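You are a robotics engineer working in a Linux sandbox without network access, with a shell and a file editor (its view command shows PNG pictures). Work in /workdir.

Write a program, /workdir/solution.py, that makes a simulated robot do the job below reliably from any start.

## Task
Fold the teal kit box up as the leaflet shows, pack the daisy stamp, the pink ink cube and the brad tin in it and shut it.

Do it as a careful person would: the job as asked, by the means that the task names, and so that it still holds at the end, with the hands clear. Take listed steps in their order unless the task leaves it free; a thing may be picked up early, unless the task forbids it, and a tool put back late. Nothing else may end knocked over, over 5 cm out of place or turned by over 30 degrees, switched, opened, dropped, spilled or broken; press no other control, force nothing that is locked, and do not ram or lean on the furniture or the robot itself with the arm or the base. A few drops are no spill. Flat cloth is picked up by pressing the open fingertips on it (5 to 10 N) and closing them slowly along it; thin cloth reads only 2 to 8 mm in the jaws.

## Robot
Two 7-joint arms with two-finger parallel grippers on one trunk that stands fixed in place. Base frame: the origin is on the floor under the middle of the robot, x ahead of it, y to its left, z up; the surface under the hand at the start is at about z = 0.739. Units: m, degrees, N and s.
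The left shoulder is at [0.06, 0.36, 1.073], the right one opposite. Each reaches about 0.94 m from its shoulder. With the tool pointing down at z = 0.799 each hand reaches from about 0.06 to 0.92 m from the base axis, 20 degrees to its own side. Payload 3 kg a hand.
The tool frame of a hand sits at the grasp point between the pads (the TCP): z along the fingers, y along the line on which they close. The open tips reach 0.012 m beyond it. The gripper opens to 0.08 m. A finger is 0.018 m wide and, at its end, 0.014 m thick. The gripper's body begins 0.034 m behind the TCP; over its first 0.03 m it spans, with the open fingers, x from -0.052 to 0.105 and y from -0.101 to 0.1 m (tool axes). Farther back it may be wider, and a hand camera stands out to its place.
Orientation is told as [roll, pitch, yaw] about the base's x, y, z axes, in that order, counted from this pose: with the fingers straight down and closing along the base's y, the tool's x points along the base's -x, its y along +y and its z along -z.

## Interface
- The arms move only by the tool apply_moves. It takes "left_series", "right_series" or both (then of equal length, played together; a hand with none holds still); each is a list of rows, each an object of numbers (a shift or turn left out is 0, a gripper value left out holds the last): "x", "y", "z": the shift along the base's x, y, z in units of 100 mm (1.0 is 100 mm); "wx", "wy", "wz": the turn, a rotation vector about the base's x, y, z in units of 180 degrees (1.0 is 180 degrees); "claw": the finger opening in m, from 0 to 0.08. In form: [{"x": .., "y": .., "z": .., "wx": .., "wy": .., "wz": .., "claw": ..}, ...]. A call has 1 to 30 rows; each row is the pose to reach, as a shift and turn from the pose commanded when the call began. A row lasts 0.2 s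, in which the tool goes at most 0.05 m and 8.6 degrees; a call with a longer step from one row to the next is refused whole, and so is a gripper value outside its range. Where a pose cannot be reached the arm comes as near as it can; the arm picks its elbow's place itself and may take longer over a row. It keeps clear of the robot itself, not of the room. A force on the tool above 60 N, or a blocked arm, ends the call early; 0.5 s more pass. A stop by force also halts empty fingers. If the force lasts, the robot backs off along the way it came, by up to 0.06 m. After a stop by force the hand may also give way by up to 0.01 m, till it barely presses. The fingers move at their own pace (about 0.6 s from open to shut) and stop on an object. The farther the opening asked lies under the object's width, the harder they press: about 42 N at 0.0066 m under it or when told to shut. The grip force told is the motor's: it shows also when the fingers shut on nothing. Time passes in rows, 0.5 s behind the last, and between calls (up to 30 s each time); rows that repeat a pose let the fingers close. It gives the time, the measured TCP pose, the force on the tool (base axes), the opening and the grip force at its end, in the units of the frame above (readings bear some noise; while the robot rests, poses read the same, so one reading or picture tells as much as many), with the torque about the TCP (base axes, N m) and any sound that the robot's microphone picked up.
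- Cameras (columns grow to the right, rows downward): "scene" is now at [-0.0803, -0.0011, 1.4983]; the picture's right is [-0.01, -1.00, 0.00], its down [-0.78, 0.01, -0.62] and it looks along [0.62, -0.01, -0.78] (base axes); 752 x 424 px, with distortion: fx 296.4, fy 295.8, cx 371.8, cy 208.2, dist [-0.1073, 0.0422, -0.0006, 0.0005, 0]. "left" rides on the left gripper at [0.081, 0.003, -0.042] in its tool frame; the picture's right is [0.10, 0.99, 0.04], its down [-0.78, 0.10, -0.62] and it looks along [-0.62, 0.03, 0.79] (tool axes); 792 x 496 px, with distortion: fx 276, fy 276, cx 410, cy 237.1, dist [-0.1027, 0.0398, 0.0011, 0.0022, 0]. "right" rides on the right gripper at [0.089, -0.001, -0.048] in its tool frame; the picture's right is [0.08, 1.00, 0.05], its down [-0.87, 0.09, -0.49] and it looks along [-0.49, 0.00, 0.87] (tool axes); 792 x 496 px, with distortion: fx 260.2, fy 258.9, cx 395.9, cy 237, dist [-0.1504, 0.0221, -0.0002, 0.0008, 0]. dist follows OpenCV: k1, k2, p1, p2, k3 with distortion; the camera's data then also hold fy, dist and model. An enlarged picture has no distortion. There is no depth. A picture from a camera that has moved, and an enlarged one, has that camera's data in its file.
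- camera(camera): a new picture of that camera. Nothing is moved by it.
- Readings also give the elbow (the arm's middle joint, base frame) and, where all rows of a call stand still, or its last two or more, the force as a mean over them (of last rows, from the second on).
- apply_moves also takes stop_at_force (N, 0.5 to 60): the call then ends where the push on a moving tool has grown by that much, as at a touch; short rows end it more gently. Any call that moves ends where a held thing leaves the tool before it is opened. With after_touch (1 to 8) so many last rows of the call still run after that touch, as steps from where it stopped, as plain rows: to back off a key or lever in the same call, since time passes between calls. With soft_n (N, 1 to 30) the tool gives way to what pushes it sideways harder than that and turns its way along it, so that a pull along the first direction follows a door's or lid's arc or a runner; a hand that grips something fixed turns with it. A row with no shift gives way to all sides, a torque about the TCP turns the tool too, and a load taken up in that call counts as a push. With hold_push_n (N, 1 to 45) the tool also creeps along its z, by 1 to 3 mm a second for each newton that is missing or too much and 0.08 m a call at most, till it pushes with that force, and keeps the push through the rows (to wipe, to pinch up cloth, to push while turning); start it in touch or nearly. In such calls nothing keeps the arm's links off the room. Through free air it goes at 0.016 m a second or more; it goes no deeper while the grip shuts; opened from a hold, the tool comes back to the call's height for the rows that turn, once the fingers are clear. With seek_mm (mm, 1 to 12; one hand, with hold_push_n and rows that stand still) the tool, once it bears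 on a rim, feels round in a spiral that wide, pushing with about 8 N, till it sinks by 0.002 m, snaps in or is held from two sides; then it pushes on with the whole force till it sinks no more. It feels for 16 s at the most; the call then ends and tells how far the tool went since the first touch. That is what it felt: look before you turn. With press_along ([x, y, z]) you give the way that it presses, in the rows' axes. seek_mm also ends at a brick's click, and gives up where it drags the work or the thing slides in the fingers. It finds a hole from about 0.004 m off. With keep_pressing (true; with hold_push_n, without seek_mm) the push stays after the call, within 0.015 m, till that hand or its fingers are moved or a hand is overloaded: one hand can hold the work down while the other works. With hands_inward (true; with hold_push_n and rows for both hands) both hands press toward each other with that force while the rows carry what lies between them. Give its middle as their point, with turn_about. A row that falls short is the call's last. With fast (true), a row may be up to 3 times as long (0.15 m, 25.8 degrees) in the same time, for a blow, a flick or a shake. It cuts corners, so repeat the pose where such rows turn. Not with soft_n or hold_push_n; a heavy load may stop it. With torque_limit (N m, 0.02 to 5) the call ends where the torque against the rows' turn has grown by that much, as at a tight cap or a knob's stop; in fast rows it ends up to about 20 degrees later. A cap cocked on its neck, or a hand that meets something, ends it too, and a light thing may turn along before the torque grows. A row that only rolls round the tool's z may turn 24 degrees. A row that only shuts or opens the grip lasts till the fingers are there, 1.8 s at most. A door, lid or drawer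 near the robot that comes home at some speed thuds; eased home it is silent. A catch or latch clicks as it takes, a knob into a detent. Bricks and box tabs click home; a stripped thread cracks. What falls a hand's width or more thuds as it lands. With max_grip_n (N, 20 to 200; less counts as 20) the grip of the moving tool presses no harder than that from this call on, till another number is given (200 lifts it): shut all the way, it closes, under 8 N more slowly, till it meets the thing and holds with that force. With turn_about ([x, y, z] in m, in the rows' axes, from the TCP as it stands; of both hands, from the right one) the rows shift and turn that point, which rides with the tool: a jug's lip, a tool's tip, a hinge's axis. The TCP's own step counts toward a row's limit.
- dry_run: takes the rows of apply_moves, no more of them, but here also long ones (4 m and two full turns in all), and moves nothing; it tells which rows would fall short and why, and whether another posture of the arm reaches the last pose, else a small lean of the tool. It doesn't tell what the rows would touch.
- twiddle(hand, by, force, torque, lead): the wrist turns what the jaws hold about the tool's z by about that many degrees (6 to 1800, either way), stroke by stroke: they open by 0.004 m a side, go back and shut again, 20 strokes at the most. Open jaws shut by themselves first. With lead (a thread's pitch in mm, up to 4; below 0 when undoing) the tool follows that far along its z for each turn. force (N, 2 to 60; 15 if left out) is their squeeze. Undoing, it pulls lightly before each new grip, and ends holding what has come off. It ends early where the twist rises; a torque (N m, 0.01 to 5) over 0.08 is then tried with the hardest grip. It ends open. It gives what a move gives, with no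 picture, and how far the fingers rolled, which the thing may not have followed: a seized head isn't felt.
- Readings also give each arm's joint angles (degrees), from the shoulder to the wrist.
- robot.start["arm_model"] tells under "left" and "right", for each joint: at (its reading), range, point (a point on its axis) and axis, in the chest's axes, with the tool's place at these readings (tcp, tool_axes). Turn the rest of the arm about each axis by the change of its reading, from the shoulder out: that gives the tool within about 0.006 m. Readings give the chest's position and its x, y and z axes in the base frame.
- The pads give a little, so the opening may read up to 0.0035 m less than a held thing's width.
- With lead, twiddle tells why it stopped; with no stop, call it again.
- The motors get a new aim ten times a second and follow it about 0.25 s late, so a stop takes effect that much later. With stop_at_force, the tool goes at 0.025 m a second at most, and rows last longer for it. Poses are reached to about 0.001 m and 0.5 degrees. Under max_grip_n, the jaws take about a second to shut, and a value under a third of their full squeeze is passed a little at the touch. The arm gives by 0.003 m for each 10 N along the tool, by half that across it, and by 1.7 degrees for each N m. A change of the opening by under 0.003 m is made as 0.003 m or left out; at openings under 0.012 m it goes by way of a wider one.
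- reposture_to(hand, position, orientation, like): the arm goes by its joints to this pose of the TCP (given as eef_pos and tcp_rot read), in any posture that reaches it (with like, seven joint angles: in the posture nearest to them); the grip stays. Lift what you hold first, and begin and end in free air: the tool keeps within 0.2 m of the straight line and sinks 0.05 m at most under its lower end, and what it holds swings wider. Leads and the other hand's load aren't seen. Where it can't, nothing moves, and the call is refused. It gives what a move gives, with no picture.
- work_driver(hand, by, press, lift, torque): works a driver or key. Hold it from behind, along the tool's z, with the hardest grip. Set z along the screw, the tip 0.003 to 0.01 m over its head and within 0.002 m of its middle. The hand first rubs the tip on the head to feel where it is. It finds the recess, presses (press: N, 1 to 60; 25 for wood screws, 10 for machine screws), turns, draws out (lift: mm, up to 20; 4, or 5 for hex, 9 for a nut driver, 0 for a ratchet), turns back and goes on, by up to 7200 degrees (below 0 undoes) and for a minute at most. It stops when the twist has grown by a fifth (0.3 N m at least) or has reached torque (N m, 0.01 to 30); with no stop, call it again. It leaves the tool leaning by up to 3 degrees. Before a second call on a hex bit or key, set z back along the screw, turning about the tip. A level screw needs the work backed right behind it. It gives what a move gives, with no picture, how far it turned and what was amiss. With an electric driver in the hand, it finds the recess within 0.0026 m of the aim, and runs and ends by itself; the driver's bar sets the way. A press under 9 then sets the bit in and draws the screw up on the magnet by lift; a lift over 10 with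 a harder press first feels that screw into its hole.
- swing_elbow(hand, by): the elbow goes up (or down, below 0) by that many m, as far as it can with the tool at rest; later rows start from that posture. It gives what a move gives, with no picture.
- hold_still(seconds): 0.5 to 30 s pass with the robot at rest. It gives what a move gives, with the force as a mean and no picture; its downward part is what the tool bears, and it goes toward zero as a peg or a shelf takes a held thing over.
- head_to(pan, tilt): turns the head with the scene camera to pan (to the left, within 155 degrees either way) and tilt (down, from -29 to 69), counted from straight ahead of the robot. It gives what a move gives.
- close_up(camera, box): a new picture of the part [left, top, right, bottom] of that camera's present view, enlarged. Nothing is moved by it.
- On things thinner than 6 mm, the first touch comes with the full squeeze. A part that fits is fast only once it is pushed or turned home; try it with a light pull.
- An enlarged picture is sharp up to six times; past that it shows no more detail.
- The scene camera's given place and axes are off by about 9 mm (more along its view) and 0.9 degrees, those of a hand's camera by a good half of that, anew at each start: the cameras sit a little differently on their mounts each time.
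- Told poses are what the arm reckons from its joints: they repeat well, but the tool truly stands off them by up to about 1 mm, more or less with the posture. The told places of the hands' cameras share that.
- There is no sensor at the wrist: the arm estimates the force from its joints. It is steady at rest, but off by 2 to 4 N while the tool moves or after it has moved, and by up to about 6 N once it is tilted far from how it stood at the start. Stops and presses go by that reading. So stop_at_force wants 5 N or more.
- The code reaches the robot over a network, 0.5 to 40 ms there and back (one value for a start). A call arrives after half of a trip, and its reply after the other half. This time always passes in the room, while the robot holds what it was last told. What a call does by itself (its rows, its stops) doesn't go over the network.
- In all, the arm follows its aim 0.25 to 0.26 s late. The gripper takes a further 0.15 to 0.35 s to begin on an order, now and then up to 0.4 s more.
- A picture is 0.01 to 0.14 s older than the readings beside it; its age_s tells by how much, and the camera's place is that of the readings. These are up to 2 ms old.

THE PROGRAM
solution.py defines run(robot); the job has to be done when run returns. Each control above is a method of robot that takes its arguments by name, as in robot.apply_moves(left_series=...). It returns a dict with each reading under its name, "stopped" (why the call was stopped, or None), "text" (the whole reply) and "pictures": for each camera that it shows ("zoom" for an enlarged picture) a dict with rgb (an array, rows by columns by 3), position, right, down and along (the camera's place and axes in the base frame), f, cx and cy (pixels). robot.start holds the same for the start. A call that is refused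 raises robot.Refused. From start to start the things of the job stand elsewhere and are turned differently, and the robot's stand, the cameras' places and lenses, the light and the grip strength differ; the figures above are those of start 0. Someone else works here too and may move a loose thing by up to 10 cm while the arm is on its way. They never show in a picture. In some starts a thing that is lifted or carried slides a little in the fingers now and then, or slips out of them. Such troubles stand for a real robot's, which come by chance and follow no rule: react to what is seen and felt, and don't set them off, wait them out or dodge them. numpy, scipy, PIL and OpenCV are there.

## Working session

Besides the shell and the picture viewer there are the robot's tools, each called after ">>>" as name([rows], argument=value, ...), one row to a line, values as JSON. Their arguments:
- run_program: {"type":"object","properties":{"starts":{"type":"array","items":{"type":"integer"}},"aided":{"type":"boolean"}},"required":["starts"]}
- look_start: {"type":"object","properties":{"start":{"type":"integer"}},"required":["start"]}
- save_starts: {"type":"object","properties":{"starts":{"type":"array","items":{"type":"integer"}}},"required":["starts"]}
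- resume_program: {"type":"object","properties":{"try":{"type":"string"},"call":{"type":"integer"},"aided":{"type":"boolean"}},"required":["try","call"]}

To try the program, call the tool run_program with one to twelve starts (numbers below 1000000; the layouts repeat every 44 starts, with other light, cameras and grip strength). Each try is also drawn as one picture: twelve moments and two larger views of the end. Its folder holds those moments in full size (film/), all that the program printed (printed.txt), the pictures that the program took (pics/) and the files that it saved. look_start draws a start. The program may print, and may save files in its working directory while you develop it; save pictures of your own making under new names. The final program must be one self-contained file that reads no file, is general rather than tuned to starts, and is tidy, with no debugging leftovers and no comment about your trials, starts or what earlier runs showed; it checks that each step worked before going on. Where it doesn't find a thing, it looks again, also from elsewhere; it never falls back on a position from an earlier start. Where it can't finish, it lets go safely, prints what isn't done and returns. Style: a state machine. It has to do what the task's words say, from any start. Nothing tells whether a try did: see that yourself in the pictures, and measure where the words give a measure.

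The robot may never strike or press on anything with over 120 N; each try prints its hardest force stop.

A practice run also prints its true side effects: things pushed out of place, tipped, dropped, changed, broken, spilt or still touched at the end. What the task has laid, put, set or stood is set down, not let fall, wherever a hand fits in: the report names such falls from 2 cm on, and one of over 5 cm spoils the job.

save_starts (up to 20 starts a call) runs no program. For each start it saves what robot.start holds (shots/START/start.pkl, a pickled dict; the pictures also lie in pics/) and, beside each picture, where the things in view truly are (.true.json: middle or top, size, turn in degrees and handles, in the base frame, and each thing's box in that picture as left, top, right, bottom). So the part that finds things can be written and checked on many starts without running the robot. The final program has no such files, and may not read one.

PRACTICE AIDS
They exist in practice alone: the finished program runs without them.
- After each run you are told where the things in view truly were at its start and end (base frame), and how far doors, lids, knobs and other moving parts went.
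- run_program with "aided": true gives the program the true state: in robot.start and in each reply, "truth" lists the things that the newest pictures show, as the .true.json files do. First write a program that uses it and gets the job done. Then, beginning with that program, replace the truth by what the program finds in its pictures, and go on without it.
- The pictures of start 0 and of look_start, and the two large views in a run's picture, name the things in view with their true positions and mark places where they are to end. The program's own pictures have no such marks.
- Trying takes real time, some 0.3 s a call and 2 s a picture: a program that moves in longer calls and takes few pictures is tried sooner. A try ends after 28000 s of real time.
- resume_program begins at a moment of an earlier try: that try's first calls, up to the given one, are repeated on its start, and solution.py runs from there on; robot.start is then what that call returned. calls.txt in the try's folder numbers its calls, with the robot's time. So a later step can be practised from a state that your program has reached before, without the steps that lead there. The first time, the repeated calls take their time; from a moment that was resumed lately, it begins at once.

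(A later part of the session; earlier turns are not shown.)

>>> run_program(starts=[602401,766708,146089,493827,670576,399054,686595,413225,181259,757576,719565,228489])

```text
start 602401: the program ran to its end; ended at 953 s after 530 calls; force stops 0; side effects: none; picture: runs/066_start602401/film.png
truly, at the start (base frame, m): teal kit box middle [0.428, -0.019, 0.732], turned -102.0 degrees; daisy stamp middle [0.324, 0.237, 0.746], turned 71.0 degrees; teal kit box inside top [0.43, -0.019, 0.734], turned -102.0 degrees; pink ink cube middle [0.397, 0.221, 0.746], turned 31.0 degrees; brad tin middle [0.479, 0.178, 0.746], turned 108.0 degrees; teal kit box back wall middle [0.522, -0.039, 0.732], turned to -0.0 degrees (shut 90.0, open 0.0); teal kit box right back ear middle [0.498, -0.147, 0.732], turned to 0.0 degrees (shut 90.0, open 0.0); teal kit box right side middle [0.405, -0.127, 0.732], turned to 0.0 degrees (shut 90.0, open 0.0); teal kit box lid middle [0.611, -0.058, 0.732], turned to 0.0 degrees (shut 90.0, open 0.0); teal kit box left back ear middle [0.545, 0.07, 0.732], turned to 0.0 degrees (shut 90.0, open 0.0); teal kit box right lid wing middle [0.593, -0.157, 0.732], turned to 0.0 degrees (shut 90.0, open 0.0); teal kit box left side middle [0.452, 0.09, 0.732], turned to -0.0 degrees (shut 90.0, open 0.0); teal kit box front wall middle [0.334, 0.002, 0.732], turned to -0.0 degrees (shut 90.0, open 0.0); teal kit box right front ear middle [0.31, -0.106, 0.732], turned to -0.0 degrees (shut 90.0, open 0.0); teal kit box left lid wing middle [0.636, 0.039, 0.732], turned to 0.0 degrees (shut 90.0, open 0.0); teal kit box wall top middle [0.307, 0.008, 0.732], turned to -0.0 degrees (shut 90.0, open 0.0)
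truly, at the end (base frame, m): teal kit box middle [0.476, -0.074, 0.732], turned -179.0 degrees; kit goods board middle [0.398, 0.201, 0.734], turned 68.0 degrees; teal kit box back wall middle [0.477, -0.147, 0.757], turned to 87.5 degrees (shut 90.0, open 0.0); teal kit box lid middle [0.476, -0.081, 0.78], turned to 93.5 degrees (shut 90.0, open 0.0)
truly, parts that move: teal kit box back wall turns from 90 (shut) to 0 (open) degrees: -0 at the start, -1.8 to 90.5 on the way, 87.5 at the end; teal kit box right back ear turns from 90 (shut) to 0 (open) degrees: 0 at the start, -4.2 to 146.6 on the way, 89.4 at the end; teal kit box right side turns from 90 (shut) to 0 (open) degrees: 0 at the start, 0 to 136.5 on the way, 89.8 at the end; teal kit box lid turns from 90 (shut) to 0 (open) degrees: 0 at the start, -0.2 to 93.5 on the way, 93.5 at the end; teal kit box left back ear turns from 90 (shut) to 0 (open) degrees: 0 at the start, -3.2 to 147.2 on the way, 89.4 at the end; teal kit box right lid wing turns from 90 (shut) to 0 (open) degrees: 0 at the start, 0 to 150.3 on the way, 88.6 at the end; teal kit box left side turns from 90 (shut) to 0 (open) degrees: -0 at the start, -0 to 136 on the way, 89.8 at the end; teal kit box front wall turns from 90 (shut) to 0 (open) degrees: -0 at the start, -0 to 90.6 on the way, 89.4 at the end
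The box is folded, packed and shut.

start 766708: the program ran to its end; ended at 991 s after 550 calls; force stops 0; side effects: none; picture: runs/066_start766708/film.png
truly, at the start (base frame, m): teal kit box middle [0.539, -0.234, 0.735], turned 162.0 degrees; daisy stamp middle [0.672, 0.184, 0.749], turned -154.0 degrees; teal kit box inside top [0.539, -0.235, 0.737], turned 162.0 degrees; pink ink cube middle [0.599, 0.15, 0.75], turned 31.0 degrees; brad tin middle [0.559, 0.071, 0.749], turned -61.0 degrees; teal kit box left back ear middle [0.615, -0.359, 0.735], turned to 0.0 degrees (shut 90.0, open 0.0); teal kit box left lid wing middle [0.575, -0.446, 0.735], turned to 0.0 degrees (shut 90.0, open 0.0); teal kit box back wall middle [0.509, -0.325, 0.735], turned to -0.0 degrees (shut 90.0, open 0.0); teal kit box lid middle [0.481, -0.412, 0.735], turned to 0.0 degrees (shut 90.0, open 0.0); teal kit box left side middle [0.645, -0.268, 0.735], turned to -0.0 degrees (shut 90.0, open 0.0); teal kit box lid flap middle [0.454, -0.494, 0.735], turned to 0.0 degrees (shut 90.0, open 0.0); kit goods board middle [0.614, 0.141, 0.736], turned -37.0 degrees; teal kit box right back ear middle [0.404, -0.29, 0.735], turned to 0.0 degrees (shut 90.0, open 0.0); teal kit box right lid wing middle [0.384, -0.383, 0.735], turned to 0.0 degrees (shut 90.0, open 0.0); teal kit box left front ear middle [0.675, -0.176, 0.735], turned to -0.0 degrees (shut 90.0, open 0.0); teal kit box front wall middle [0.569, -0.142, 0.735], turned to -0.0 degrees (shut 90.0, open 0.0)
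truly, at the end (base frame, m): teal kit box middle [0.471, -0.106, 0.735], turned -180.0 degrees; teal kit box back wall middle [0.472, -0.178, 0.76], turned to 87.4 degrees (shut 90.0, open 0.0); teal kit box lid middle [0.471, -0.113, 0.783], turned to 93.2 degrees (shut 90.0, open 0.0); teal kit box left lid wing middle [0.554, -0.109, 0.765], turned to 87.8 degrees (shut 90.0, open 0.0); teal kit box right lid wing middle [0.389, -0.111, 0.765], turned to 88.9 degrees (shut 90.0, open 0.0); teal kit box left side middle [0.558, -0.105, 0.76], turned to 89.6 degrees (shut 90.0, open 0.0); kit goods board middle [0.614, 0.141, 0.736], turned -37.0 degrees; teal kit box right side middle [0.384, -0.106, 0.76], turned to 89.6 degrees (shut 90.0, open 0.0)
truly, parts that move: teal kit box left back ear turns from 90 (shut) to 0 (open) degrees: 0 at the start, -3.4 to 146.2 on the way, 89.4 at the end; teal kit box left lid wing turns from 90 (shut) to 0 (open) degrees: 0 at the start, 0 to 148.5 on the way, 87.8 at the end; teal kit box back wall turns from 90 (shut) to 0 (open) degrees: -0 at the start, -1.1 to 90.5 on the way, 87.4 at the end; teal kit box lid turns from 90 (shut) to 0 (open) degrees: 0 at the start, -0.8 to 93.2 on the way, 93.2 at the end; teal kit box left side turns from 90 (shut) to 0 (open) degrees: -0 at the start, -0 to 136.2 on the way, 89.6 at the end; teal kit box lid flap turns from 90 (shut) to 0 (open) degrees: 0 at the start, 0 to 104.7 on the way, 86.4 at the end; teal kit box right back ear turns from 90 (shut) to 0 (open) degrees: 0 at the start, -4.2 to 147.4 on the way, 89.4 at the end; teal kit box right lid wing turns from 90 (shut) to 0 (open) degrees: 0 at the start, 0 to 151.4 on the way, 88.9 at the end
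The box is folded, packed and shut.

start 146089: the program ran to its end; ended at 1059 s after 591 calls; force stops 0; side effects: none; picture: runs/066_start146089/film.png
truly, at the start (base frame, m): teal kit box middle [0.539, -0.224, 0.734], turned 132.0 degrees; daisy stamp middle [0.525, 0.204, 0.748], turned 70.0 degrees; teal kit box inside top [0.538, -0.225, 0.735], turned 132.0 degrees; pink ink cube middle [0.56, 0.135, 0.749], turned 106.0 degrees; brad tin middle [0.55, 0.072, 0.748], turned -51.0 degrees; teal kit box back wall middle [0.467, -0.288, 0.734], turned to -0.0 degrees (shut 90.0, open 0.0); teal kit box lid middle [0.4, -0.349, 0.734], turned to 0.0 degrees (shut 90.0, open 0.0); teal kit box right back ear middle [0.394, -0.205, 0.734], turned to 0.0 degrees (shut 90.0, open 0.0); teal kit box right lid wing middle [0.33, -0.276, 0.734], turned to 0.0 degrees (shut 90.0, open 0.0); teal kit box left back ear middle [0.542, -0.371, 0.734], turned to 0.0 degrees (shut 90.0, open 0.0); teal kit box left lid wing middle [0.464, -0.426, 0.734], turned to 0.0 degrees (shut 90.0, open 0.0); teal kit box right side middle [0.465, -0.141, 0.734], turned to 0.0 degrees (shut 90.0, open 0.0); teal kit box lid flap middle [0.335, -0.407, 0.734], turned to 0.0 degrees (shut 90.0, open 0.0); teal kit box left side middle [0.613, -0.307, 0.734], turned to -0.0 degrees (shut 90.0, open 0.0); kit goods board middle [0.545, 0.131, 0.735], turned 4.0 degrees; teal kit box front wall middle [0.611, -0.16, 0.734], turned to -0.0 degrees (shut 90.0, open 0.0)
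truly, at the end (base frame, m): teal kit box middle [0.477, -0.092, 0.734], turned 180.0 degrees; teal kit box back wall middle [0.477, -0.164, 0.759], turned to 87.5 degrees (shut 90.0, open 0.0); teal kit box lid middle [0.477, -0.099, 0.782], turned to 93.4 degrees (shut 90.0, open 0.0); kit goods board middle [0.545, 0.131, 0.735], turned 4.0 degrees; teal kit box left lid wing middle [0.56, -0.097, 0.763], turned to 88.7 degrees (shut 90.0, open 0.0); teal kit box right lid wing middle [0.395, -0.095, 0.763], turned to 88.1 degrees (shut 90.0, open 0.0); teal kit box left side middle [0.564, -0.092, 0.759], turned to 89.4 degrees (shut 90.0, open 0.0); teal kit box right side middle [0.391, -0.091, 0.759], turned to 89.4 degrees (shut 90.0, open 0.0)
truly, parts that move: teal kit box back wall turns from 90 (shut) to 0 (open) degrees: -0 at the start, -1.9 to 90.5 on the way, 87.5 at the end; teal kit box lid turns from 90 (shut) to 0 (open) degrees: 0 at the start, -0.7 to 93.4 on the way, 93.4 at the end; teal kit box right back ear turns from 90 (shut) to 0 (open) degrees: 0 at the start, -2.1 to 146.7 on the way, 89.4 at the end; teal kit box right lid wing turns from 90 (shut) to 0 (open) degrees: 0 at the start, 0 to 149.7 on the way, 88.1 at the end; teal kit box left back ear turns from 90 (shut) to 0 (open) degrees: 0 at the start, -4.2 to 145.6 on the way, 89.4 at the end; teal kit box left lid wing turns from 90 (shut) to 0 (open) degrees: 0 at the start, 0 to 150.9 on the way, 88.7 at the end; teal kit box right side turns from 90 (shut) to 0 (open) degrees: 0 at the start, 0 to 135.4 on the way, 89.4 at the end; teal kit box lid flap turns from 90 (shut) to 0 (open) degrees: 0 at the start, 0 to 103.3 on the way, 86.3 at the end
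The box is folded, packed and shut.

start 493827: the program ran to its end; ended at 1072 s after 593 calls; force stops 0; side effects: none; picture: runs/066_start493827/film.png
truly, at the start (base frame, m): teal kit box middle [0.429, -0.118, 0.744], turned 162.0 degrees; daisy stamp middle [0.516, 0.13, 0.758], turned 42.0 degrees; teal kit box inside top [0.428, -0.119, 0.746], turned 162.0 degrees; pink ink cube middle [0.42, 0.174, 0.759], turned -28.0 degrees; brad tin middle [0.371, 0.236, 0.757], turned -21.0 degrees; teal kit box left side middle [0.535, -0.152, 0.744], turned to 0.0 degrees (shut 90.0, open 0.0); teal kit box left back ear middle [0.505, -0.243, 0.744], turned to 0.0 degrees (shut 90.0, open 0.0); teal kit box left front ear middle [0.564, -0.059, 0.744], turned to -0.0 degrees (shut 90.0, open 0.0); teal kit box back wall middle [0.399, -0.21, 0.744], turned to -0.0 degrees (shut 90.0, open 0.0); teal kit box front wall middle [0.458, -0.026, 0.744], turned to -0.0 degrees (shut 90.0, open 0.0); teal kit box left lid wing middle [0.467, -0.33, 0.744], turned to 0.0 degrees (shut 90.0, open 0.0); teal kit box wall top middle [0.466, 0.0, 0.744], turned to -0.0 degrees (shut 90.0, open 0.0); teal kit box inner wall middle [0.475, 0.027, 0.744], turned to 0.0 degrees (shut 90.0, open 0.0); teal kit box lid middle [0.372, -0.296, 0.744], turned to 0.0 degrees (shut 90.0, open 0.0); teal kit box right side middle [0.323, -0.084, 0.744], turned to -0.0 degrees (shut 90.0, open 0.0); teal kit box right back ear middle [0.294, -0.175, 0.744], turned to 0.0 degrees (shut 90.0, open 0.0)
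truly, at the end (base frame, m): teal kit box middle [0.476, -0.075, 0.744], turned -180.0 degrees; kit goods board middle [0.438, 0.184, 0.746], turned -123.0 degrees; teal kit box back wall middle [0.476, -0.148, 0.769], turned to 87.5 degrees (shut 90.0, open 0.0); teal kit box lid middle [0.476, -0.082, 0.792], turned to 93.7 degrees (shut 90.0, open 0.0)
truly, parts that move: teal kit box left side turns from 90 (shut) to 0 (open) degrees: 0 at the start, 0 to 135.6 on the way, 89.5 at the end; teal kit box left back ear turns from 90 (shut) to 0 (open) degrees: 0 at the start, -2.4 to 146.6 on the way, 89.4 at the end; teal kit box left front ear turns from 90 (shut) to 0 (open) degrees: -0 at the start, -2.4 to 146.1 on the way, 89.6 at the end; teal kit box back wall turns from 90 (shut) to 0 (open) degrees: -0 at the start, -6.8 to 90.5 on the way, 87.5 at the end; teal kit box front wall turns from 90 (shut) to 0 (open) degrees: -0 at the start, -1.2 to 90.6 on the way, 89.4 at the end; teal kit box left lid wing turns from 90 (shut) to 0 (open) degrees: 0 at the start, 0 to 150 on the way, 88.1 at the end; teal kit box wall top turns from 90 (shut) to 0 (open) degrees: -0 at the start, -0 to 98.1 on the way, 92.7 at the end; teal kit box inner wall turns from 90 (shut) to 0 (open) degrees: 0 at the start, -1.5 to 108.9 on the way, 86.5 at the end
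The box is folded, packed and shut.

start 670576: the program ran to its end; ended at 1064 s after 591 calls; force stops 0; side effects: none; picture: runs/066_start670576/film.png
truly, at the start (base frame, m): teal kit box middle [0.525, -0.2, 0.749], turned 107.0 degrees; daisy stamp middle [0.528, 0.17, 0.763], turned -19.0 degrees; teal kit box inside top [0.523, -0.201, 0.75], turned 107.0 degrees; pink ink cube middle [0.468, 0.142, 0.762], turned 151.0 degrees; brad tin middle [0.401, 0.128, 0.763], turned 62.0 degrees; kit goods board middle [0.459, 0.16, 0.75], turned -74.0 degrees; teal kit box left side middle [0.558, -0.306, 0.749], turned to -0.0 degrees (shut 90.0, open 0.0); teal kit box left front ear middle [0.651, -0.277, 0.749], turned to -0.0 degrees (shut 90.0, open 0.0); teal kit box left back ear middle [0.466, -0.335, 0.749], turned to 0.0 degrees (shut 90.0, open 0.0); teal kit box front wall middle [0.616, -0.172, 0.749], turned to -0.0 degrees (shut 90.0, open 0.0); teal kit box back wall middle [0.433, -0.229, 0.749], turned to -0.0 degrees (shut 90.0, open 0.0); teal kit box wall top middle [0.643, -0.163, 0.749], turned to -0.0 degrees (shut 90.0, open 0.0); teal kit box right front ear middle [0.585, -0.065, 0.749], turned to -0.0 degrees (shut 90.0, open 0.0); teal kit box inner wall middle [0.669, -0.155, 0.749], turned to -0.0 degrees (shut 90.0, open 0.0); teal kit box left lid wing middle [0.373, -0.353, 0.749], turned to 0.0 degrees (shut 90.0, open 0.0); teal kit box right side middle [0.491, -0.094, 0.749], turned to 0.0 degrees (shut 90.0, open 0.0)
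truly, at the end (base frame, m): teal kit box middle [0.479, -0.074, 0.749], turned -179.0 degrees; teal kit box back wall middle [0.48, -0.147, 0.773], turned to 87.5 degrees (shut 90.0, open 0.0); kit goods board middle [0.459, 0.16, 0.75], turned -74.0 degrees; teal kit box lid middle [0.479, -0.082, 0.797], turned to 93.4 degrees (shut 90.0, open 0.0)
truly, parts that move: teal kit box left side turns from 90 (shut) to 0 (open) degrees: -0 at the start, -0 to 136.3 on the way, 89.4 at the end; teal kit box left front ear turns from 90 (shut) to 0 (open) degrees: -0 at the start, -3.8 to 146.3 on the way, 89.6 at the end; teal kit box left back ear turns from 90 (shut) to 0 (open) degrees: 0 at the start, -3.8 to 149.6 on the way, 89.4 at the end; teal kit box front wall turns from 90 (shut) to 0 (open) degrees: -0 at the start, -1.1 to 90.6 on the way, 89.4 at the end; teal kit box back wall turns from 90 (shut) to 0 (open) degrees: -0 at the start, -1.8 to 90.5 on the way, 87.5 at the end; teal kit box wall top turns from 90 (shut) to 0 (open) degrees: -0 at the start, -0 to 98.1 on the way, 90.6 at the end; teal kit box right front ear turns from 90 (shut) to 0 (open) degrees: -0 at the start, -3.7 to 146.7 on the way, 89.6 at the end; teal kit box inner wall turns from 90 (shut) to 0 (open) degrees: -0 at the start, -1.5 to 108.1 on the way, 88.5 at the end
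The box is folded, packed and shut.

start 399054: the program ran to its end; ended at 1014 s after 551 calls; force stops 0; side effects: none; picture: runs/066_start399054/film.png
truly, at the start (base frame, m): teal kit box middle [0.525, -0.168, 0.749], turned -126.0 degrees; daisy stamp middle [0.422, 0.119, 0.763], turned 0.0 degrees; teal kit box inside top [0.526, -0.169, 0.75], turned -126.0 degrees; pink ink cube middle [0.493, 0.132, 0.764], turned 53.0 degrees; brad tin middle [0.559, 0.184, 0.762], turned 141.0 degrees; teal kit box right back ear middle [0.538, -0.314, 0.749], turned to 0.0 degrees (shut 90.0, open 0.0); teal kit box right side middle [0.46, -0.258, 0.749], turned to 0.0 degrees (shut 90.0, open 0.0); teal kit box back wall middle [0.603, -0.224, 0.749], turned to -0.0 degrees (shut 90.0, open 0.0); teal kit box right lid wing middle [0.621, -0.36, 0.749], turned to 0.0 degrees (shut 90.0, open 0.0); teal kit box lid middle [0.677, -0.276, 0.749], turned to 0.0 degrees (shut 90.0, open 0.0); teal kit box right front ear middle [0.381, -0.201, 0.749], turned to -0.0 degrees (shut 90.0, open 0.0); kit goods board middle [0.501, 0.146, 0.75], turned 108.0 degrees; teal kit box front wall middle [0.447, -0.112, 0.749], turned to -0.0 degrees (shut 90.0, open 0.0); teal kit box left back ear middle [0.667, -0.133, 0.749], turned to 0.0 degrees (shut 90.0, open 0.0); teal kit box left side middle [0.59, -0.077, 0.749], turned to -0.0 degrees (shut 90.0, open 0.0); teal kit box wall top middle [0.424, -0.095, 0.749], turned to -0.0 degrees (shut 90.0, open 0.0)
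truly, at the end (base frame, m): teal kit box middle [0.475, -0.074, 0.749], turned -180.0 degrees; teal kit box back wall middle [0.475, -0.146, 0.774], turned to 87.5 degrees (shut 90.0, open 0.0); kit goods board middle [0.501, 0.146, 0.75], turned 108.0 degrees; teal kit box lid middle [0.475, -0.081, 0.796], turned to 93.8 degrees (shut 90.0, open 0.0)
truly, parts that move: teal kit box right back ear turns from 90 (shut) to 0 (open) degrees: 0 at the start, -2.9 to 147.9 on the way, 89.4 at the end; teal kit box right side turns from 90 (shut) to 0 (open) degrees: 0 at the start, 0 to 135.9 on the way, 89.6 at the end; teal kit box back wall turns from 90 (shut) to 0 (open) degrees: -0 at the start, -7 to 90.5 on the way, 87.5 at the end; teal kit box right lid wing turns from 90 (shut) to 0 (open) degrees: 0 at the start, 0 to 150.5 on the way, 88.4 at the end; teal kit box lid turns from 90 (shut) to 0 (open) degrees: 0 at the start, -0.5 to 93.8 on the way, 93.8 at the end; teal kit box right front ear turns from 90 (shut) to 0 (open) degrees: -0 at the start, -2.9 to 149.1 on the way, 89.6 at the end; teal kit box front wall turns from 90 (shut) to 0 (open) degrees: -0 at the start, -1.2 to 90.6 on the way, 89.4 at the end; teal kit box left back ear turns from 90 (shut) to 0 (open) degrees: 0 at the start, -4.2 to 148.1 on the way, 89.4 at the end
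The box is folded, packed and shut.

start 686595: the program ran to its end; ended at 989 s after 547 calls; force stops 0; side effects: none; picture: runs/066_start686595/film.png
truly, at the start (base frame, m): teal kit box middle [0.412, -0.114, 0.749], turned -124.0 degrees; daisy stamp middle [0.454, 0.125, 0.764], turned 22.0 degrees; teal kit box inside top [0.413, -0.114, 0.751], turned -124.0 degrees; pink ink cube middle [0.373, 0.157, 0.763], turned -26.0 degrees; brad tin middle [0.311, 0.155, 0.762], turned -52.0 degrees; kit goods board middle [0.372, 0.147, 0.751], turned -99.0 degrees; teal kit box left lid wing middle [0.626, -0.136, 0.749], turned to 0.0 degrees (shut 90.0, open 0.0); teal kit box lid flap middle [0.639, -0.266, 0.749], turned to 0.0 degrees (shut 90.0, open 0.0); teal kit box lid middle [0.567, -0.218, 0.749], turned to 0.0 degrees (shut 90.0, open 0.0); teal kit box left front ear middle [0.393, 0.033, 0.749], turned to -0.0 degrees (shut 90.0, open 0.0); teal kit box left back ear middle [0.553, -0.075, 0.749], turned to 0.0 degrees (shut 90.0, open 0.0); teal kit box back wall middle [0.492, -0.167, 0.749], turned to -0.0 degrees (shut 90.0, open 0.0); teal kit box left side middle [0.474, -0.021, 0.749], turned to -0.0 degrees (shut 90.0, open 0.0); teal kit box right lid wing middle [0.514, -0.303, 0.749], turned to 0.0 degrees (shut 90.0, open 0.0); teal kit box right back ear middle [0.429, -0.259, 0.749], turned to 0.0 degrees (shut 90.0, open 0.0); teal kit box front wall middle [0.332, -0.06, 0.749], turned to -0.0 degrees (shut 90.0, open 0.0)
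truly, at the end (base frame, m): teal kit box middle [0.475, -0.076, 0.749], turned 180.0 degrees; teal kit box back wall middle [0.475, -0.148, 0.774], turned to 87.4 degrees (shut 90.0, open 0.0); kit goods board middle [0.372, 0.147, 0.751], turned -99.0 degrees; teal kit box lid middle [0.475, -0.083, 0.798], turned to 93.2 degrees (shut 90.0, open 0.0)
truly, parts that move: teal kit box left lid wing turns from 90 (shut) to 0 (open) degrees: 0 at the start, 0 to 151 on the way, 88.9 at the end; teal kit box lid flap turns from 90 (shut) to 0 (open) degrees: 0 at the start, 0 to 104.4 on the way, 86.4 at the end; teal kit box lid turns from 90 (shut) to 0 (open) degrees: 0 at the start, -0.2 to 93.2 on the way, 93.2 at the end; teal kit box left front ear turns from 90 (shut) to 0 (open) degrees: -0 at the start, -3 to 145.8 on the way, 89.6 at the end; teal kit box left back ear turns from 90 (shut) to 0 (open) degrees: 0 at the start, -3 to 146.1 on the way, 89.4 at the end; teal kit box back wall turns from 90 (shut) to 0 (open) degrees: -0 at the start, -1.3 to 90.5 on the way, 87.4 at the end; teal kit box left side turns from 90 (shut) to 0 (open) degrees: -0 at the start, -0 to 136 on the way, 89.7 at the end; teal kit box right lid wing turns from 90 (shut) to 0 (open) degrees: 0 at the start, 0 to 149.2 on the way, 87.9 at the end
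The box is folded, packed and shut.

start 413225: the program ran to its end; ended at 1163 s after 640 calls; force stops 1, the hardest at 60 N; side effects: none; picture: runs/066_start413225/film.png
truly, at the start (base frame, m): teal kit box middle [0.561, -0.183, 0.749], turned 88.0 degrees; daisy stamp middle [0.457, 0.049, 0.763], turned 155.0 degrees; teal kit box inside top [0.559, -0.182, 0.75], turned 88.0 degrees; pink ink cube middle [0.487, 0.179, 0.763], turned -38.0 degrees; brad tin middle [0.467, 0.103, 0.763], turned -8.0 degrees; kit goods board middle [0.468, 0.12, 0.75], turned 176.0 degrees; teal kit box right back ear middle [0.47, -0.068, 0.749], turned to 0.0 degrees (shut 90.0, open 0.0); teal kit box right side middle [0.565, -0.071, 0.749], turned to 0.0 degrees (shut 90.0, open 0.0); teal kit box left side middle [0.556, -0.294, 0.749], turned to -0.0 degrees (shut 90.0, open 0.0); teal kit box left front ear middle [0.653, -0.298, 0.749], turned to -0.0 degrees (shut 90.0, open 0.0); teal kit box left back ear middle [0.46, -0.289, 0.749], turned to 0.0 degrees (shut 90.0, open 0.0); teal kit box front wall middle [0.657, -0.187, 0.749], turned to -0.0 degrees (shut 90.0, open 0.0); teal kit box right lid wing middle [0.375, -0.074, 0.749], turned to 0.0 degrees (shut 90.0, open 0.0); teal kit box right front ear middle [0.663, -0.076, 0.749], turned to -0.0 degrees (shut 90.0, open 0.0); teal kit box back wall middle [0.464, -0.178, 0.749], turned to -0.0 degrees (shut 90.0, open 0.0); teal kit box wall top middle [0.685, -0.188, 0.749], turned to -0.0 degrees (shut 90.0, open 0.0)
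truly, at the end (base frame, m): teal kit box middle [0.477, -0.12, 0.749], turned -179.0 degrees; teal kit box back wall middle [0.478, -0.192, 0.773], turned to 87.5 degrees (shut 90.0, open 0.0); teal kit box lid middle [0.478, -0.127, 0.797], turned to 93.0 degrees (shut 90.0, open 0.0); teal kit box right lid wing middle [0.395, -0.125, 0.779], turned to 88.2 degrees (shut 90.0, open 0.0); teal kit box left lid wing middle [0.56, -0.123, 0.779], turned to 89.5 degrees (shut 90.0, open 0.0); teal kit box right side middle [0.391, -0.12, 0.773], turned to 89.3 degrees (shut 90.0, open 0.0); teal kit box left side middle [0.564, -0.119, 0.773], turned to 89.3 degrees (shut 90.0, open 0.0); kit goods board middle [0.467, 0.12, 0.75], turned 176.0 degrees
truly, parts that move: teal kit box right back ear turns from 90 (shut) to 0 (open) degrees: 0 at the start, -4.5 to 150.3 on the way, 89.4 at the end; teal kit box right side turns from 90 (shut) to 0 (open) degrees: 0 at the start, 0 to 136.7 on the way, 89.3 at the end; teal kit box left side turns from 90 (shut) to 0 (open) degrees: -0 at the start, -0 to 135 on the way, 89.3 at the end; teal kit box left front ear turns from 90 (shut) to 0 (open) degrees: -0 at the start, -1.5 to 145.7 on the way, 89.6 at the end; teal kit box left back ear turns from 90 (shut) to 0 (open) degrees: 0 at the start, -1.4 to 147.3 on the way, 89.4 at the end; teal kit box front wall turns from 90 (shut) to 0 (open) degrees: -0 at the start, -0 to 90.6 on the way, 89.4 at the end; teal kit box right lid wing turns from 90 (shut) to 0 (open) degrees: 0 at the start, 0 to 149.6 on the way, 88.2 at the end; teal kit box right front ear turns from 90 (shut) to 0 (open) degrees: -0 at the start, -4.5 to 149.1 on the way, 89.6 at the end
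Setback in the state act: a pose was out of reach
Setback in the state act: stopped in row 3 (left hand): the force on the tool passed its limit at 60 N (the readings are from after the stop); the commanded pose is now the measured one
The box is folded, packed and shut.

start 181259: the program ran to its end; ended at 316 s after 196 calls; force stops 6, the hardest at 88 N; side effects: none; picture: runs/066_start181259/film.png
truly, at the start (base frame, m): teal kit box middle [0.552, -0.218, 0.747], turned 148.0 degrees; daisy stamp middle [0.462, 0.007, 0.761], turned -42.0 degrees; teal kit box inside top [0.551, -0.219, 0.748], turned 148.0 degrees; pink ink cube middle [0.421, 0.066, 0.761], turned -37.0 degrees; brad tin middle [0.359, 0.089, 0.761], turned -108.0 degrees; teal kit box lid middle [0.454, -0.378, 0.747], turned to 0.0 degrees (shut 90.0, open 0.0); kit goods board middle [0.424, 0.047, 0.748], turned -127.0 degrees; teal kit box back wall middle [0.502, -0.3, 0.747], turned to -0.0 degrees (shut 90.0, open 0.0); teal kit box right lid wing middle [0.367, -0.327, 0.747], turned to 0.0 degrees (shut 90.0, open 0.0); teal kit box lid flap middle [0.409, -0.451, 0.747], turned to 0.0 degrees (shut 90.0, open 0.0); teal kit box right back ear middle [0.408, -0.241, 0.747], turned to 0.0 degrees (shut 90.0, open 0.0); teal kit box left lid wing middle [0.538, -0.433, 0.747], turned to 0.0 degrees (shut 90.0, open 0.0); teal kit box left back ear middle [0.597, -0.358, 0.747], turned to 0.0 degrees (shut 90.0, open 0.0); teal kit box right front ear middle [0.509, -0.077, 0.747], turned to -0.0 degrees (shut 90.0, open 0.0); teal kit box right side middle [0.458, -0.16, 0.747], turned to 0.0 degrees (shut 90.0, open 0.0); teal kit box inner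 wall middle [0.632, -0.089, 0.747], turned to -0.0 degrees (shut 90.0, open 0.0)
truly, at the end (base frame, m): teal kit box middle [0.449, -0.246, 0.747], turned -102.0 degrees; daisy stamp middle [0.462, 0.007, 0.761], turned -42.0 degrees; teal kit box inside top [0.45, -0.246, 0.749], turned -102.0 degrees; pink ink cube middle [0.421, 0.066, 0.761], turned -37.0 degrees; brad tin middle [0.359, 0.089, 0.761], turned -108.0 degrees; teal kit box right back ear middle [0.519, -0.374, 0.747], turned to 0.3 degrees (shut 90.0, open 0.0); teal kit box right side middle [0.425, -0.355, 0.747], turned to -0.0 degrees (shut 90.0, open 0.0); teal kit box right lid wing middle [0.614, -0.384, 0.747], turned to 0.2 degrees (shut 90.0, open 0.0); teal kit box right front ear middle [0.33, -0.334, 0.747], turned to 0.3 degrees (shut 90.0, open 0.0); teal kit box back wall middle [0.543, -0.266, 0.747], turned to -0.0 degrees (shut 90.0, open 0.0); teal kit box lid middle [0.632, -0.285, 0.747], turned to 0.0 degrees (shut 90.0, open 0.0); teal kit box front wall middle [0.355, -0.226, 0.747], turned to -0.0 degrees (shut 90.0, open 0.0); teal kit box wall top middle [0.327, -0.22, 0.747], turned to 0.1 degrees (shut 90.0, open 0.0); teal kit box lid flap middle [0.716, -0.303, 0.747], turned to -0.0 degrees (shut 90.0, open 0.0); teal kit box inner wall middle [0.3, -0.214, 0.747], turned to -0.0 degrees (shut 90.0, open 0.0); teal kit box left back ear middle [0.566, -0.157, 0.747], turned to 0.2 degrees (shut 90.0, open 0.0)
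truly, parts that move: teal kit box lid turns from 90 (shut) to 0 (open) degrees: 0 at the start, 0 to 0.1 on the way, 0 at the end; teal kit box back wall turns from 90 (shut) to 0 (open) degrees: -0 at the start, -0 to -0 on the way, -0 at the end; teal kit box right lid wing turns from 90 (shut) to 0 (open) degrees: 0 at the start, 0 to 0.2 on the way, 0.2 at the end; teal kit box lid flap turns from 90 (shut) to 0 (open) degrees: 0 at the start, 0 to 0 on the way, -0 at the end; teal kit box right back ear turns from 90 (shut) to 0 (open) degrees: 0 at the start, 0 to 0.3 on the way, 0.3 at the end; teal kit box left lid wing turns from 90 (shut) to 0 (open) degrees: 0 at the start, 0 to 0.1 on the way, 0.1 at the end; teal kit box left back ear turns from 90 (shut) to 0 (open) degrees: 0 at the start, 0 to 0.2 on the way, 0.2 at the end; teal kit box right front ear turns from 90 (shut) to 0 (open) degrees: -0 at the start, -0 to 0.3 on the way, 0.3 at the end
Setback in the state act: stopped in row 25 (right hand): the force on the tool passed its limit at 72 N (the readings are from after the stop); the commanded pose is now the measured one
Setback in the state act: stopped in row 16 (right hand): the force on the tool passed its limit at 88 N (the readings are from after the stop); the commanded pose is now the measured one
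Setback in the state act: stopped in row 12 (right hand): the force on the tool passed its limit at 63 N (the readings are from after the stop); the commanded pose is now the measured one
Setback in the state act: stopped in row 14 (right hand): the force on the tool passed its limit at 69 N (the readings are from after the stop); the commanded pose is now the measured one
Setback in the state act: stopped in row 4 (right hand): the force on the tool passed its limit at 64 N (the readings are from after the stop); the commanded pose is now the measured one
Setback in the state act: stopped in row 9 (right hand): the force on the tool passed its limit at 60 N (the readings are from after the stop); the commanded pose is now the measured one
Not done: raise the left side, raise the right side, turn the left ears in, turn the right ears in, lift the front edge, lock the front wall, raise the back wall, fold the left wing, fold the right wing, fold the flap, set the tray upright, pack the daisy stamp, pack the pink ink cube, pack the brad tin, shut the lid.

start 757576: the program ran to its end; ended at 1126 s after 639 calls; force stops 0; side effects: none; picture: runs/066_start757576/film.png
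truly, at the start (base frame, m): teal kit box middle [0.455, -0.224, 0.737], turned 171.0 degrees; daisy stamp middle [0.558, 0.027, 0.751], turned -110.0 degrees; teal kit box inside top [0.454, -0.225, 0.738], turned 171.0 degrees; pink ink cube middle [0.488, 0.036, 0.751], turned -86.0 degrees; brad tin middle [0.387, 0.086, 0.75], turned -87.0 degrees; teal kit box left back ear middle [0.549, -0.336, 0.737], turned to 0.0 degrees (shut 90.0, open 0.0); teal kit box left side middle [0.564, -0.241, 0.737], turned to -0.0 degrees (shut 90.0, open 0.0); teal kit box back wall middle [0.439, -0.319, 0.737], turned to -0.0 degrees (shut 90.0, open 0.0); teal kit box left lid wing middle [0.524, -0.427, 0.737], turned to 0.0 degrees (shut 90.0, open 0.0); teal kit box left front ear middle [0.58, -0.145, 0.737], turned to -0.0 degrees (shut 90.0, open 0.0); teal kit box lid middle [0.425, -0.408, 0.737], turned to 0.0 degrees (shut 90.0, open 0.0); kit goods board middle [0.475, 0.04, 0.738], turned -115.0 degrees; teal kit box front wall middle [0.47, -0.128, 0.737], turned to -0.0 degrees (shut 90.0, open 0.0); teal kit box wall top middle [0.474, -0.101, 0.737], turned to -0.0 degrees (shut 90.0, open 0.0); teal kit box right back ear middle [0.33, -0.301, 0.737], turned to 0.0 degrees (shut 90.0, open 0.0); teal kit box lid flap middle [0.411, -0.494, 0.737], turned to 0.0 degrees (shut 90.0, open 0.0)
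truly, at the end (base frame, m): teal kit box middle [0.476, -0.151, 0.737], turned 180.0 degrees; teal kit box back wall middle [0.476, -0.224, 0.762], turned to 87.5 degrees (shut 90.0, open 0.0); teal kit box lid middle [0.476, -0.158, 0.785], turned to 93.6 degrees (shut 90.0, open 0.0); teal kit box left lid wing middle [0.559, -0.156, 0.766], turned to 88.4 degrees (shut 90.0, open 0.0); teal kit box right lid wing middle [0.394, -0.155, 0.766], turned to 88.3 degrees (shut 90.0, open 0.0); teal kit box left side middle [0.563, -0.152, 0.762], turned to 89.4 degrees (shut 90.0, open 0.0); teal kit box right side middle [0.39, -0.151, 0.762], turned to 89.4 degrees (shut 90.0, open 0.0); teal kit box wall top middle [0.477, -0.083, 0.786], turned to 85.0 degrees (shut 90.0, open 0.0); teal kit box lid flap middle [0.477, -0.091, 0.763], turned to 86.1 degrees (shut 90.0, open 0.0); teal kit box inner wall middle [0.477, -0.087, 0.762], turned to 94.1 degrees (shut 90.0, open 0.0); teal kit box front wall middle [0.477, -0.079, 0.762], turned to 89.4 degrees (shut 90.0, open 0.0)
truly, parts that move: teal kit box left back ear turns from 90 (shut) to 0 (open) degrees: 0 at the start, -4 to 147 on the way, 89.5 at the end; teal kit box left side turns from 90 (shut) to 0 (open) degrees: -0 at the start, -0 to 136.5 on the way, 89.4 at the end; teal kit box back wall turns from 90 (shut) to 0 (open) degrees: -0 at the start, -1.3 to 90.5 on the way, 87.5 at the end; teal kit box left lid wing turns from 90 (shut) to 0 (open) degrees: 0 at the start, 0 to 150.5 on the way, 88.4 at the end; teal kit box left front ear turns from 90 (shut) to 0 (open) degrees: -0 at the start, -4 to 146.8 on the way, 89.6 at the end; teal kit box lid turns from 90 (shut) to 0 (open)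 degrees: 0 at the start, 0 to 93.6 on the way, 93.6 at the end; teal kit box front wall turns from 90 (shut) to 0 (open) degrees: -0 at the start, -1.1 to 90.6 on the way, 89.4 at the end; teal kit box wall top turns from 90 (shut) to 0 (open) degrees: -0 at the start, -0 to 97.9 on the way, 85 at the end
Setback in the state act: the pink ink cube slipped out of the fingers
The box is folded, packed and shut.

start 719565: the program ran to its end; ended at 346 s after 241 calls; force stops 4, the hardest at 101 N; side effects: none; picture: runs/066_start719565/film.png
truly, at the start (base frame, m): teal kit box middle [0.53, -0.273, 0.736], turned 128.0 degrees; daisy stamp middle [0.5, 0.05, 0.751], turned 2.0 degrees; teal kit box inside top [0.528, -0.274, 0.738], turned 128.0 degrees; pink ink cube middle [0.602, 0.011, 0.75], turned 9.0 degrees; brad tin middle [0.659, 0.021, 0.75], turned -147.0 degrees; teal kit box left back ear middle [0.522, -0.419, 0.736], turned to 0.0 degrees (shut 90.0, open 0.0); teal kit box left lid wing middle [0.44, -0.469, 0.736], turned to 0.0 degrees (shut 90.0, open 0.0); teal kit box back wall middle [0.453, -0.332, 0.736], turned to -0.0 degrees (shut 90.0, open 0.0); teal kit box lid middle [0.381, -0.387, 0.736], turned to 0.0 degrees (shut 90.0, open 0.0); teal kit box left side middle [0.598, -0.361, 0.736], turned to -0.0 degrees (shut 90.0, open 0.0); teal kit box lid flap middle [0.313, -0.44, 0.736], turned to 0.0 degrees (shut 90.0, open 0.0); teal kit box right lid wing middle [0.318, -0.309, 0.736], turned to 0.0 degrees (shut 90.0, open 0.0); teal kit box right back ear middle [0.386, -0.243, 0.736], turned to 0.0 degrees (shut 90.0, open 0.0); teal kit box right side middle [0.462, -0.185, 0.736], turned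 to 0.0 degrees (shut 90.0, open 0.0); teal kit box left front ear middle [0.675, -0.302, 0.736], turned to -0.0 degrees (shut 90.0, open 0.0); teal kit box front wall middle [0.606, -0.214, 0.736], turned to -0.0 degrees (shut 90.0, open 0.0)
truly, at the end (base frame, m): teal kit box middle [0.445, -0.165, 0.736], turned -96.0 degrees; daisy stamp middle [0.524, 0.019, 0.751], turned 6.0 degrees; teal kit box inside top [0.446, -0.166, 0.738], turned -96.0 degrees; pink ink cube middle [0.601, 0.009, 0.75], turned 10.0 degrees; brad tin middle [0.658, 0.02, 0.75], turned -146.0 degrees; teal kit box right back ear middle [0.528, -0.286, 0.736], turned to 0.1 degrees (shut 90.0, open 0.0); teal kit box right side middle [0.432, -0.276, 0.736], turned to 0.0 degrees (shut 90.0, open 0.0); teal kit box right lid wing middle [0.623, -0.286, 0.736], turned to 0.1 degrees (shut 90.0, open 0.0); teal kit box right front ear middle [0.336, -0.265, 0.736], turned to 0.0 degrees (shut 90.0, open 0.0); teal kit box back wall middle [0.54, -0.176, 0.736], turned to -0.0 degrees (shut 90.0, open 0.0); teal kit box lid middle [0.631, -0.186, 0.736], turned to -0.0 degrees (shut 90.0, open 0.0); teal kit box front wall middle [0.349, -0.155, 0.736], turned to 0.0 degrees (shut 90.0, open 0.0); teal kit box wall top middle [0.321, -0.152, 0.736], turned to 0.1 degrees (shut 90.0, open 0.0); teal kit box lid flap middle [0.717, -0.196, 0.736], turned to -0.0 degrees (shut 90.0, open 0.0)
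truly, parts that move: teal kit box left back ear turns from 90 (shut) to 0 (open) degrees: 0 at the start, 0 to 0.1 on the way, 0.1 at the end; teal kit box left lid wing turns from 90 (shut) to 0 (open) degrees: 0 at the start, 0 to 0.1 on the way, 0.1 at the end; teal kit box back wall turns from 90 (shut) to 0 (open) degrees: -0 at the start, -0 to -0 on the way, -0 at the end; teal kit box lid turns from 90 (shut) to 0 (open) degrees: 0 at the start, 0 to 0 on the way, -0 at the end; teal kit box left side turns from 90 (shut) to 0 (open) degrees: -0 at the start, -0 to -0 on the way, 0 at the end; teal kit box lid flap turns from 90 (shut) to 0 (open) degrees: 0 at the start, 0 to 0 on the way, -0 at the end; teal kit box right lid wing turns from 90 (shut) to 0 (open) degrees: 0 at the start, 0 to 0.1 on the way, 0.1 at the end; teal kit box right back ear turns from 90 (shut) to 0 (open) degrees: 0 at the start, 0 to 0.1 on the way, 0.1 at the end
Setback in the state act: stopped in row 3 (left hand): the force on the tool passed its limit at 60 N (the readings are from after the stop); the commanded pose is now the measured one
Setback in the state act: the finger did not catch the edge of the card
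Setback in the state act: stopped in row 3 (left hand): the force on the tool passed its limit at 60 N (the readings are from after the stop); the commanded pose is now the measured one
Setback in the state act: stopped in row 3 (left hand): the force on the tool passed its limit at 101 N (the readings are from after the stop); the commanded pose is now the measured one
Setback in the state act: stopped in row 3 (left hand): the force on the tool passed its limit at 88 N (the readings are from after the stop); the commanded pose is now the measured one
Setback in the state act: the finger did not catch the edge of the card
Not done: raise the left side, raise the right side, turn the left ears in, turn the right ears in, lift the front edge, lock the front wall, raise the back wall, fold the left wing, fold the right wing, fold the flap, set the tray upright, pack the daisy stamp, pack the pink ink cube, pack the brad tin, shut the lid.

start 228489: the program ran to its end; ended at 1010 s after 558 calls; force stops 0; side effects: none; picture: runs/066_start228489/film.png
truly, at the start (base frame, m): teal kit box middle [0.428, -0.018, 0.732], turned -102.0 degrees; daisy stamp middle [0.324, 0.237, 0.746], turned 71.0 degrees; teal kit box inside top [0.43, -0.019, 0.734], turned -102.0 degrees; pink ink cube middle [0.397, 0.221, 0.746], turned 31.0 degrees; brad tin middle [0.479, 0.178, 0.746], turned 108.0 degrees; teal kit box lid middle [0.611, -0.058, 0.732], turned to 0.0 degrees (shut 90.0, open 0.0); teal kit box left lid wing middle [0.636, 0.039, 0.732], turned to 0.0 degrees (shut 90.0, open 0.0); teal kit box back wall middle [0.522, -0.039, 0.732], turned to -0.0 degrees (shut 90.0, open 0.0); teal kit box lid flap middle [0.696, -0.076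, 0.732], turned to 0.0 degrees (shut 90.0, open 0.0); teal kit box right lid wing middle [0.593, -0.157, 0.732], turned to 0.0 degrees (shut 90.0, open 0.0); teal kit box left back ear middle [0.545, 0.07, 0.732], turned to 0.0 degrees (shut 90.0, open 0.0); teal kit box right back ear middle [0.498, -0.147, 0.732], turned to 0.0 degrees (shut 90.0, open 0.0); kit goods board middle [0.398, 0.201, 0.734], turned 68.0 degrees; teal kit box left side middle [0.452, 0.09, 0.732], turned to -0.0 degrees (shut 90.0, open 0.0); teal kit box right side middle [0.405, -0.127, 0.732], turned to 0.0 degrees (shut 90.0, open 0.0); kit box leaflet middle [0.937, -0.045, 0.863], turned -83.0 degrees
truly, at the end (base frame, m): teal kit box middle [0.477, -0.059, 0.732], turned 180.0 degrees; kit goods board middle [0.398, 0.201, 0.734], turned 68.0 degrees; teal kit box back wall middle [0.476, -0.132, 0.757], turned to 87.4 degrees (shut 90.0, open 0.0); teal kit box lid middle [0.477, -0.066, 0.78], turned to 93.3 degrees (shut 90.0, open 0.0)
truly, parts that move: teal kit box lid turns from 90 (shut) to 0 (open) degrees: 0 at the start, -0.2 to 93.3 on the way, 93.3 at the end; teal kit box left lid wing turns from 90 (shut) to 0 (open) degrees: 0 at the start, 0 to 151.3 on the way, 88.4 at the end; teal kit box back wall turns from 90 (shut) to 0 (open) degrees: -0 at the start, -5.4 to 90.5 on the way, 87.4 at the end; teal kit box lid flap turns from 90 (shut) to 0 (open) degrees: 0 at the start, 0 to 103.9 on the way, 86.3 at the end; teal kit box right lid wing turns from 90 (shut) to 0 (open) degrees: 0 at the start, 0 to 149.3 on the way, 87.9 at the end; teal kit box left back ear turns from 90 (shut) to 0 (open) degrees: 0 at the start, -4.4 to 147.6 on the way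, 89.4 at the end; teal kit box right back ear turns from 90 (shut) to 0 (open) degrees: 0 at the start, -4.7 to 149.6 on the way, 89.4 at the end; teal kit box left side turns from 90 (shut) to 0 (open) degrees: -0 at the start, -0 to 136.7 on the way, 89.4 at the end
The box is folded, packed and shut.
```

```bash
cd /workdir; ls runs/066_start181259; cut -c1-220 runs/066_start181259/calls.txt | sed -n 1,130p
```

```text
calls.txt
film
film.png
pics
printed.txt
solution.py
1 4.9 s reposture_to
2 9.3 s reposture_to
3 10.4 s head_to
4 11.4 s hold_still
5 11.5 s camera
6 14.3 s reposture_to
7 15.7 s apply_moves
8 16.8 s apply_moves
9 18.7 s apply_moves
10 20.1 s apply_moves
11 21.4 s apply_moves
12 22.8 s apply_moves
13 24.1 s apply_moves
14 25.4 s apply_moves
15 27.2 s apply_moves
16 30.2 s reposture_to
17 34.5 s reposture_to
18 36.0 s apply_moves
19 37.1 s hold_still
20 37.1 s close_up
21 37.1 s camera
22 37.2 s camera
23 38.5 s apply_moves
24 42.2 s reposture_to
25 45.5 s reposture_to
26 46.2 s apply_moves
27 47.2 s hold_still
28 47.3 s close_up
29 47.3 s camera
30 47.4 s camera
31 48.5 s apply_moves
32 53.9 s reposture_to
33 55.9 s reposture_to
34 56.6 s apply_moves
35 57.7 s hold_still
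36 57.7 s close_up
37 57.8 s camera
38 57.8 s camera
39 59.0 s apply_moves
40 62.2 s reposture_to
41 63.9 s reposture_to
42 64.6 s apply_moves
43 65.6 s hold_still
44 65.7 s close_up
45 65.7 s camera
46 65.8 s camera
47 66.9 s apply_moves
48 69.1 s reposture_to
49 70.5 s apply_moves
50 72.9 s reposture_to
51 74.8 s apply_moves
52 75.8 s hold_still
53 75.8 s camera
54 77.0 s apply_moves
55 78.6 s apply_moves
56 85.2 s apply_moves
57 91.7 s apply_moves
58 97.1 s apply_moves
59 99.0 s apply_moves
60 101.0 s apply_moves
61 102.5 s apply_moves
62 103.9 s reposture_to
63 105.1 s reposture_to
64 106.4 s apply_moves
65 107.4 s hold_still
66 107.5 s close_up
67 107.5 s camera
68 107.6 s camera
69 108.9 s apply_moves
70 111.3 s reposture_to
71 112.7 s apply_moves
72 114.8 s reposture_to
73 116.2 s apply_moves
74 117.2 s hold_still
75 117.3 s camera
76 118.5 s apply_moves
77 120.1 s apply_moves
78 126.6 s apply_moves
79 130.2 s apply_moves
80 132.2 s apply_moves
81 134.1 s apply_moves
82 135.9 s apply_moves
83 137.2 s reposture_to
84 138.3 s reposture_to
85 139.8 s apply_moves
86 140.9 s hold_still
87 140.9 s close_up
88 140.9 s camera
89 141.0 s camera
90 142.1 s apply_moves
91 144.1 s reposture_to
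92 145.5 s apply_moves
93 148.1 s reposture_to
94 149.4 s apply_moves
95 150.5 s hold_still
96 150.5 s camera
97 151.7 s apply_moves
98 153.3 s apply_moves
99 159.8 s apply_moves
100 166.2 s apply_moves
101 168.1 s apply_moves
102 169.3 s reposture_to
103 170.9 s reposture_to
104 172.4 s apply_moves
105 173.5 s hold_still
106 173.5 s close_up
107 173.6 s camera
108 173.6 s camera
109 174.8 s apply_moves
110 176.9 s reposture_to
111 178.2 s apply_moves
112 180.9 s reposture_to
113 182.4 s apply_moves
114 183.4 s hold_still
115 183.4 s camera
116 184.8 s apply_moves
117 186.4 s apply_moves
118 192.9 s apply_moves
119 195.8 s apply_moves
120 197.7 s apply_moves
121 199.6 s apply_moves
122 201.2 s apply_moves
123 202.4 s reposture_to
124 203.5 s reposture_to
125 205.1 s apply_moves
126 206.1 s hold_still
127 206.2 s close_up
128 206.2 s camera
129 206.2 s camera
130 207.4 s apply_moves
```

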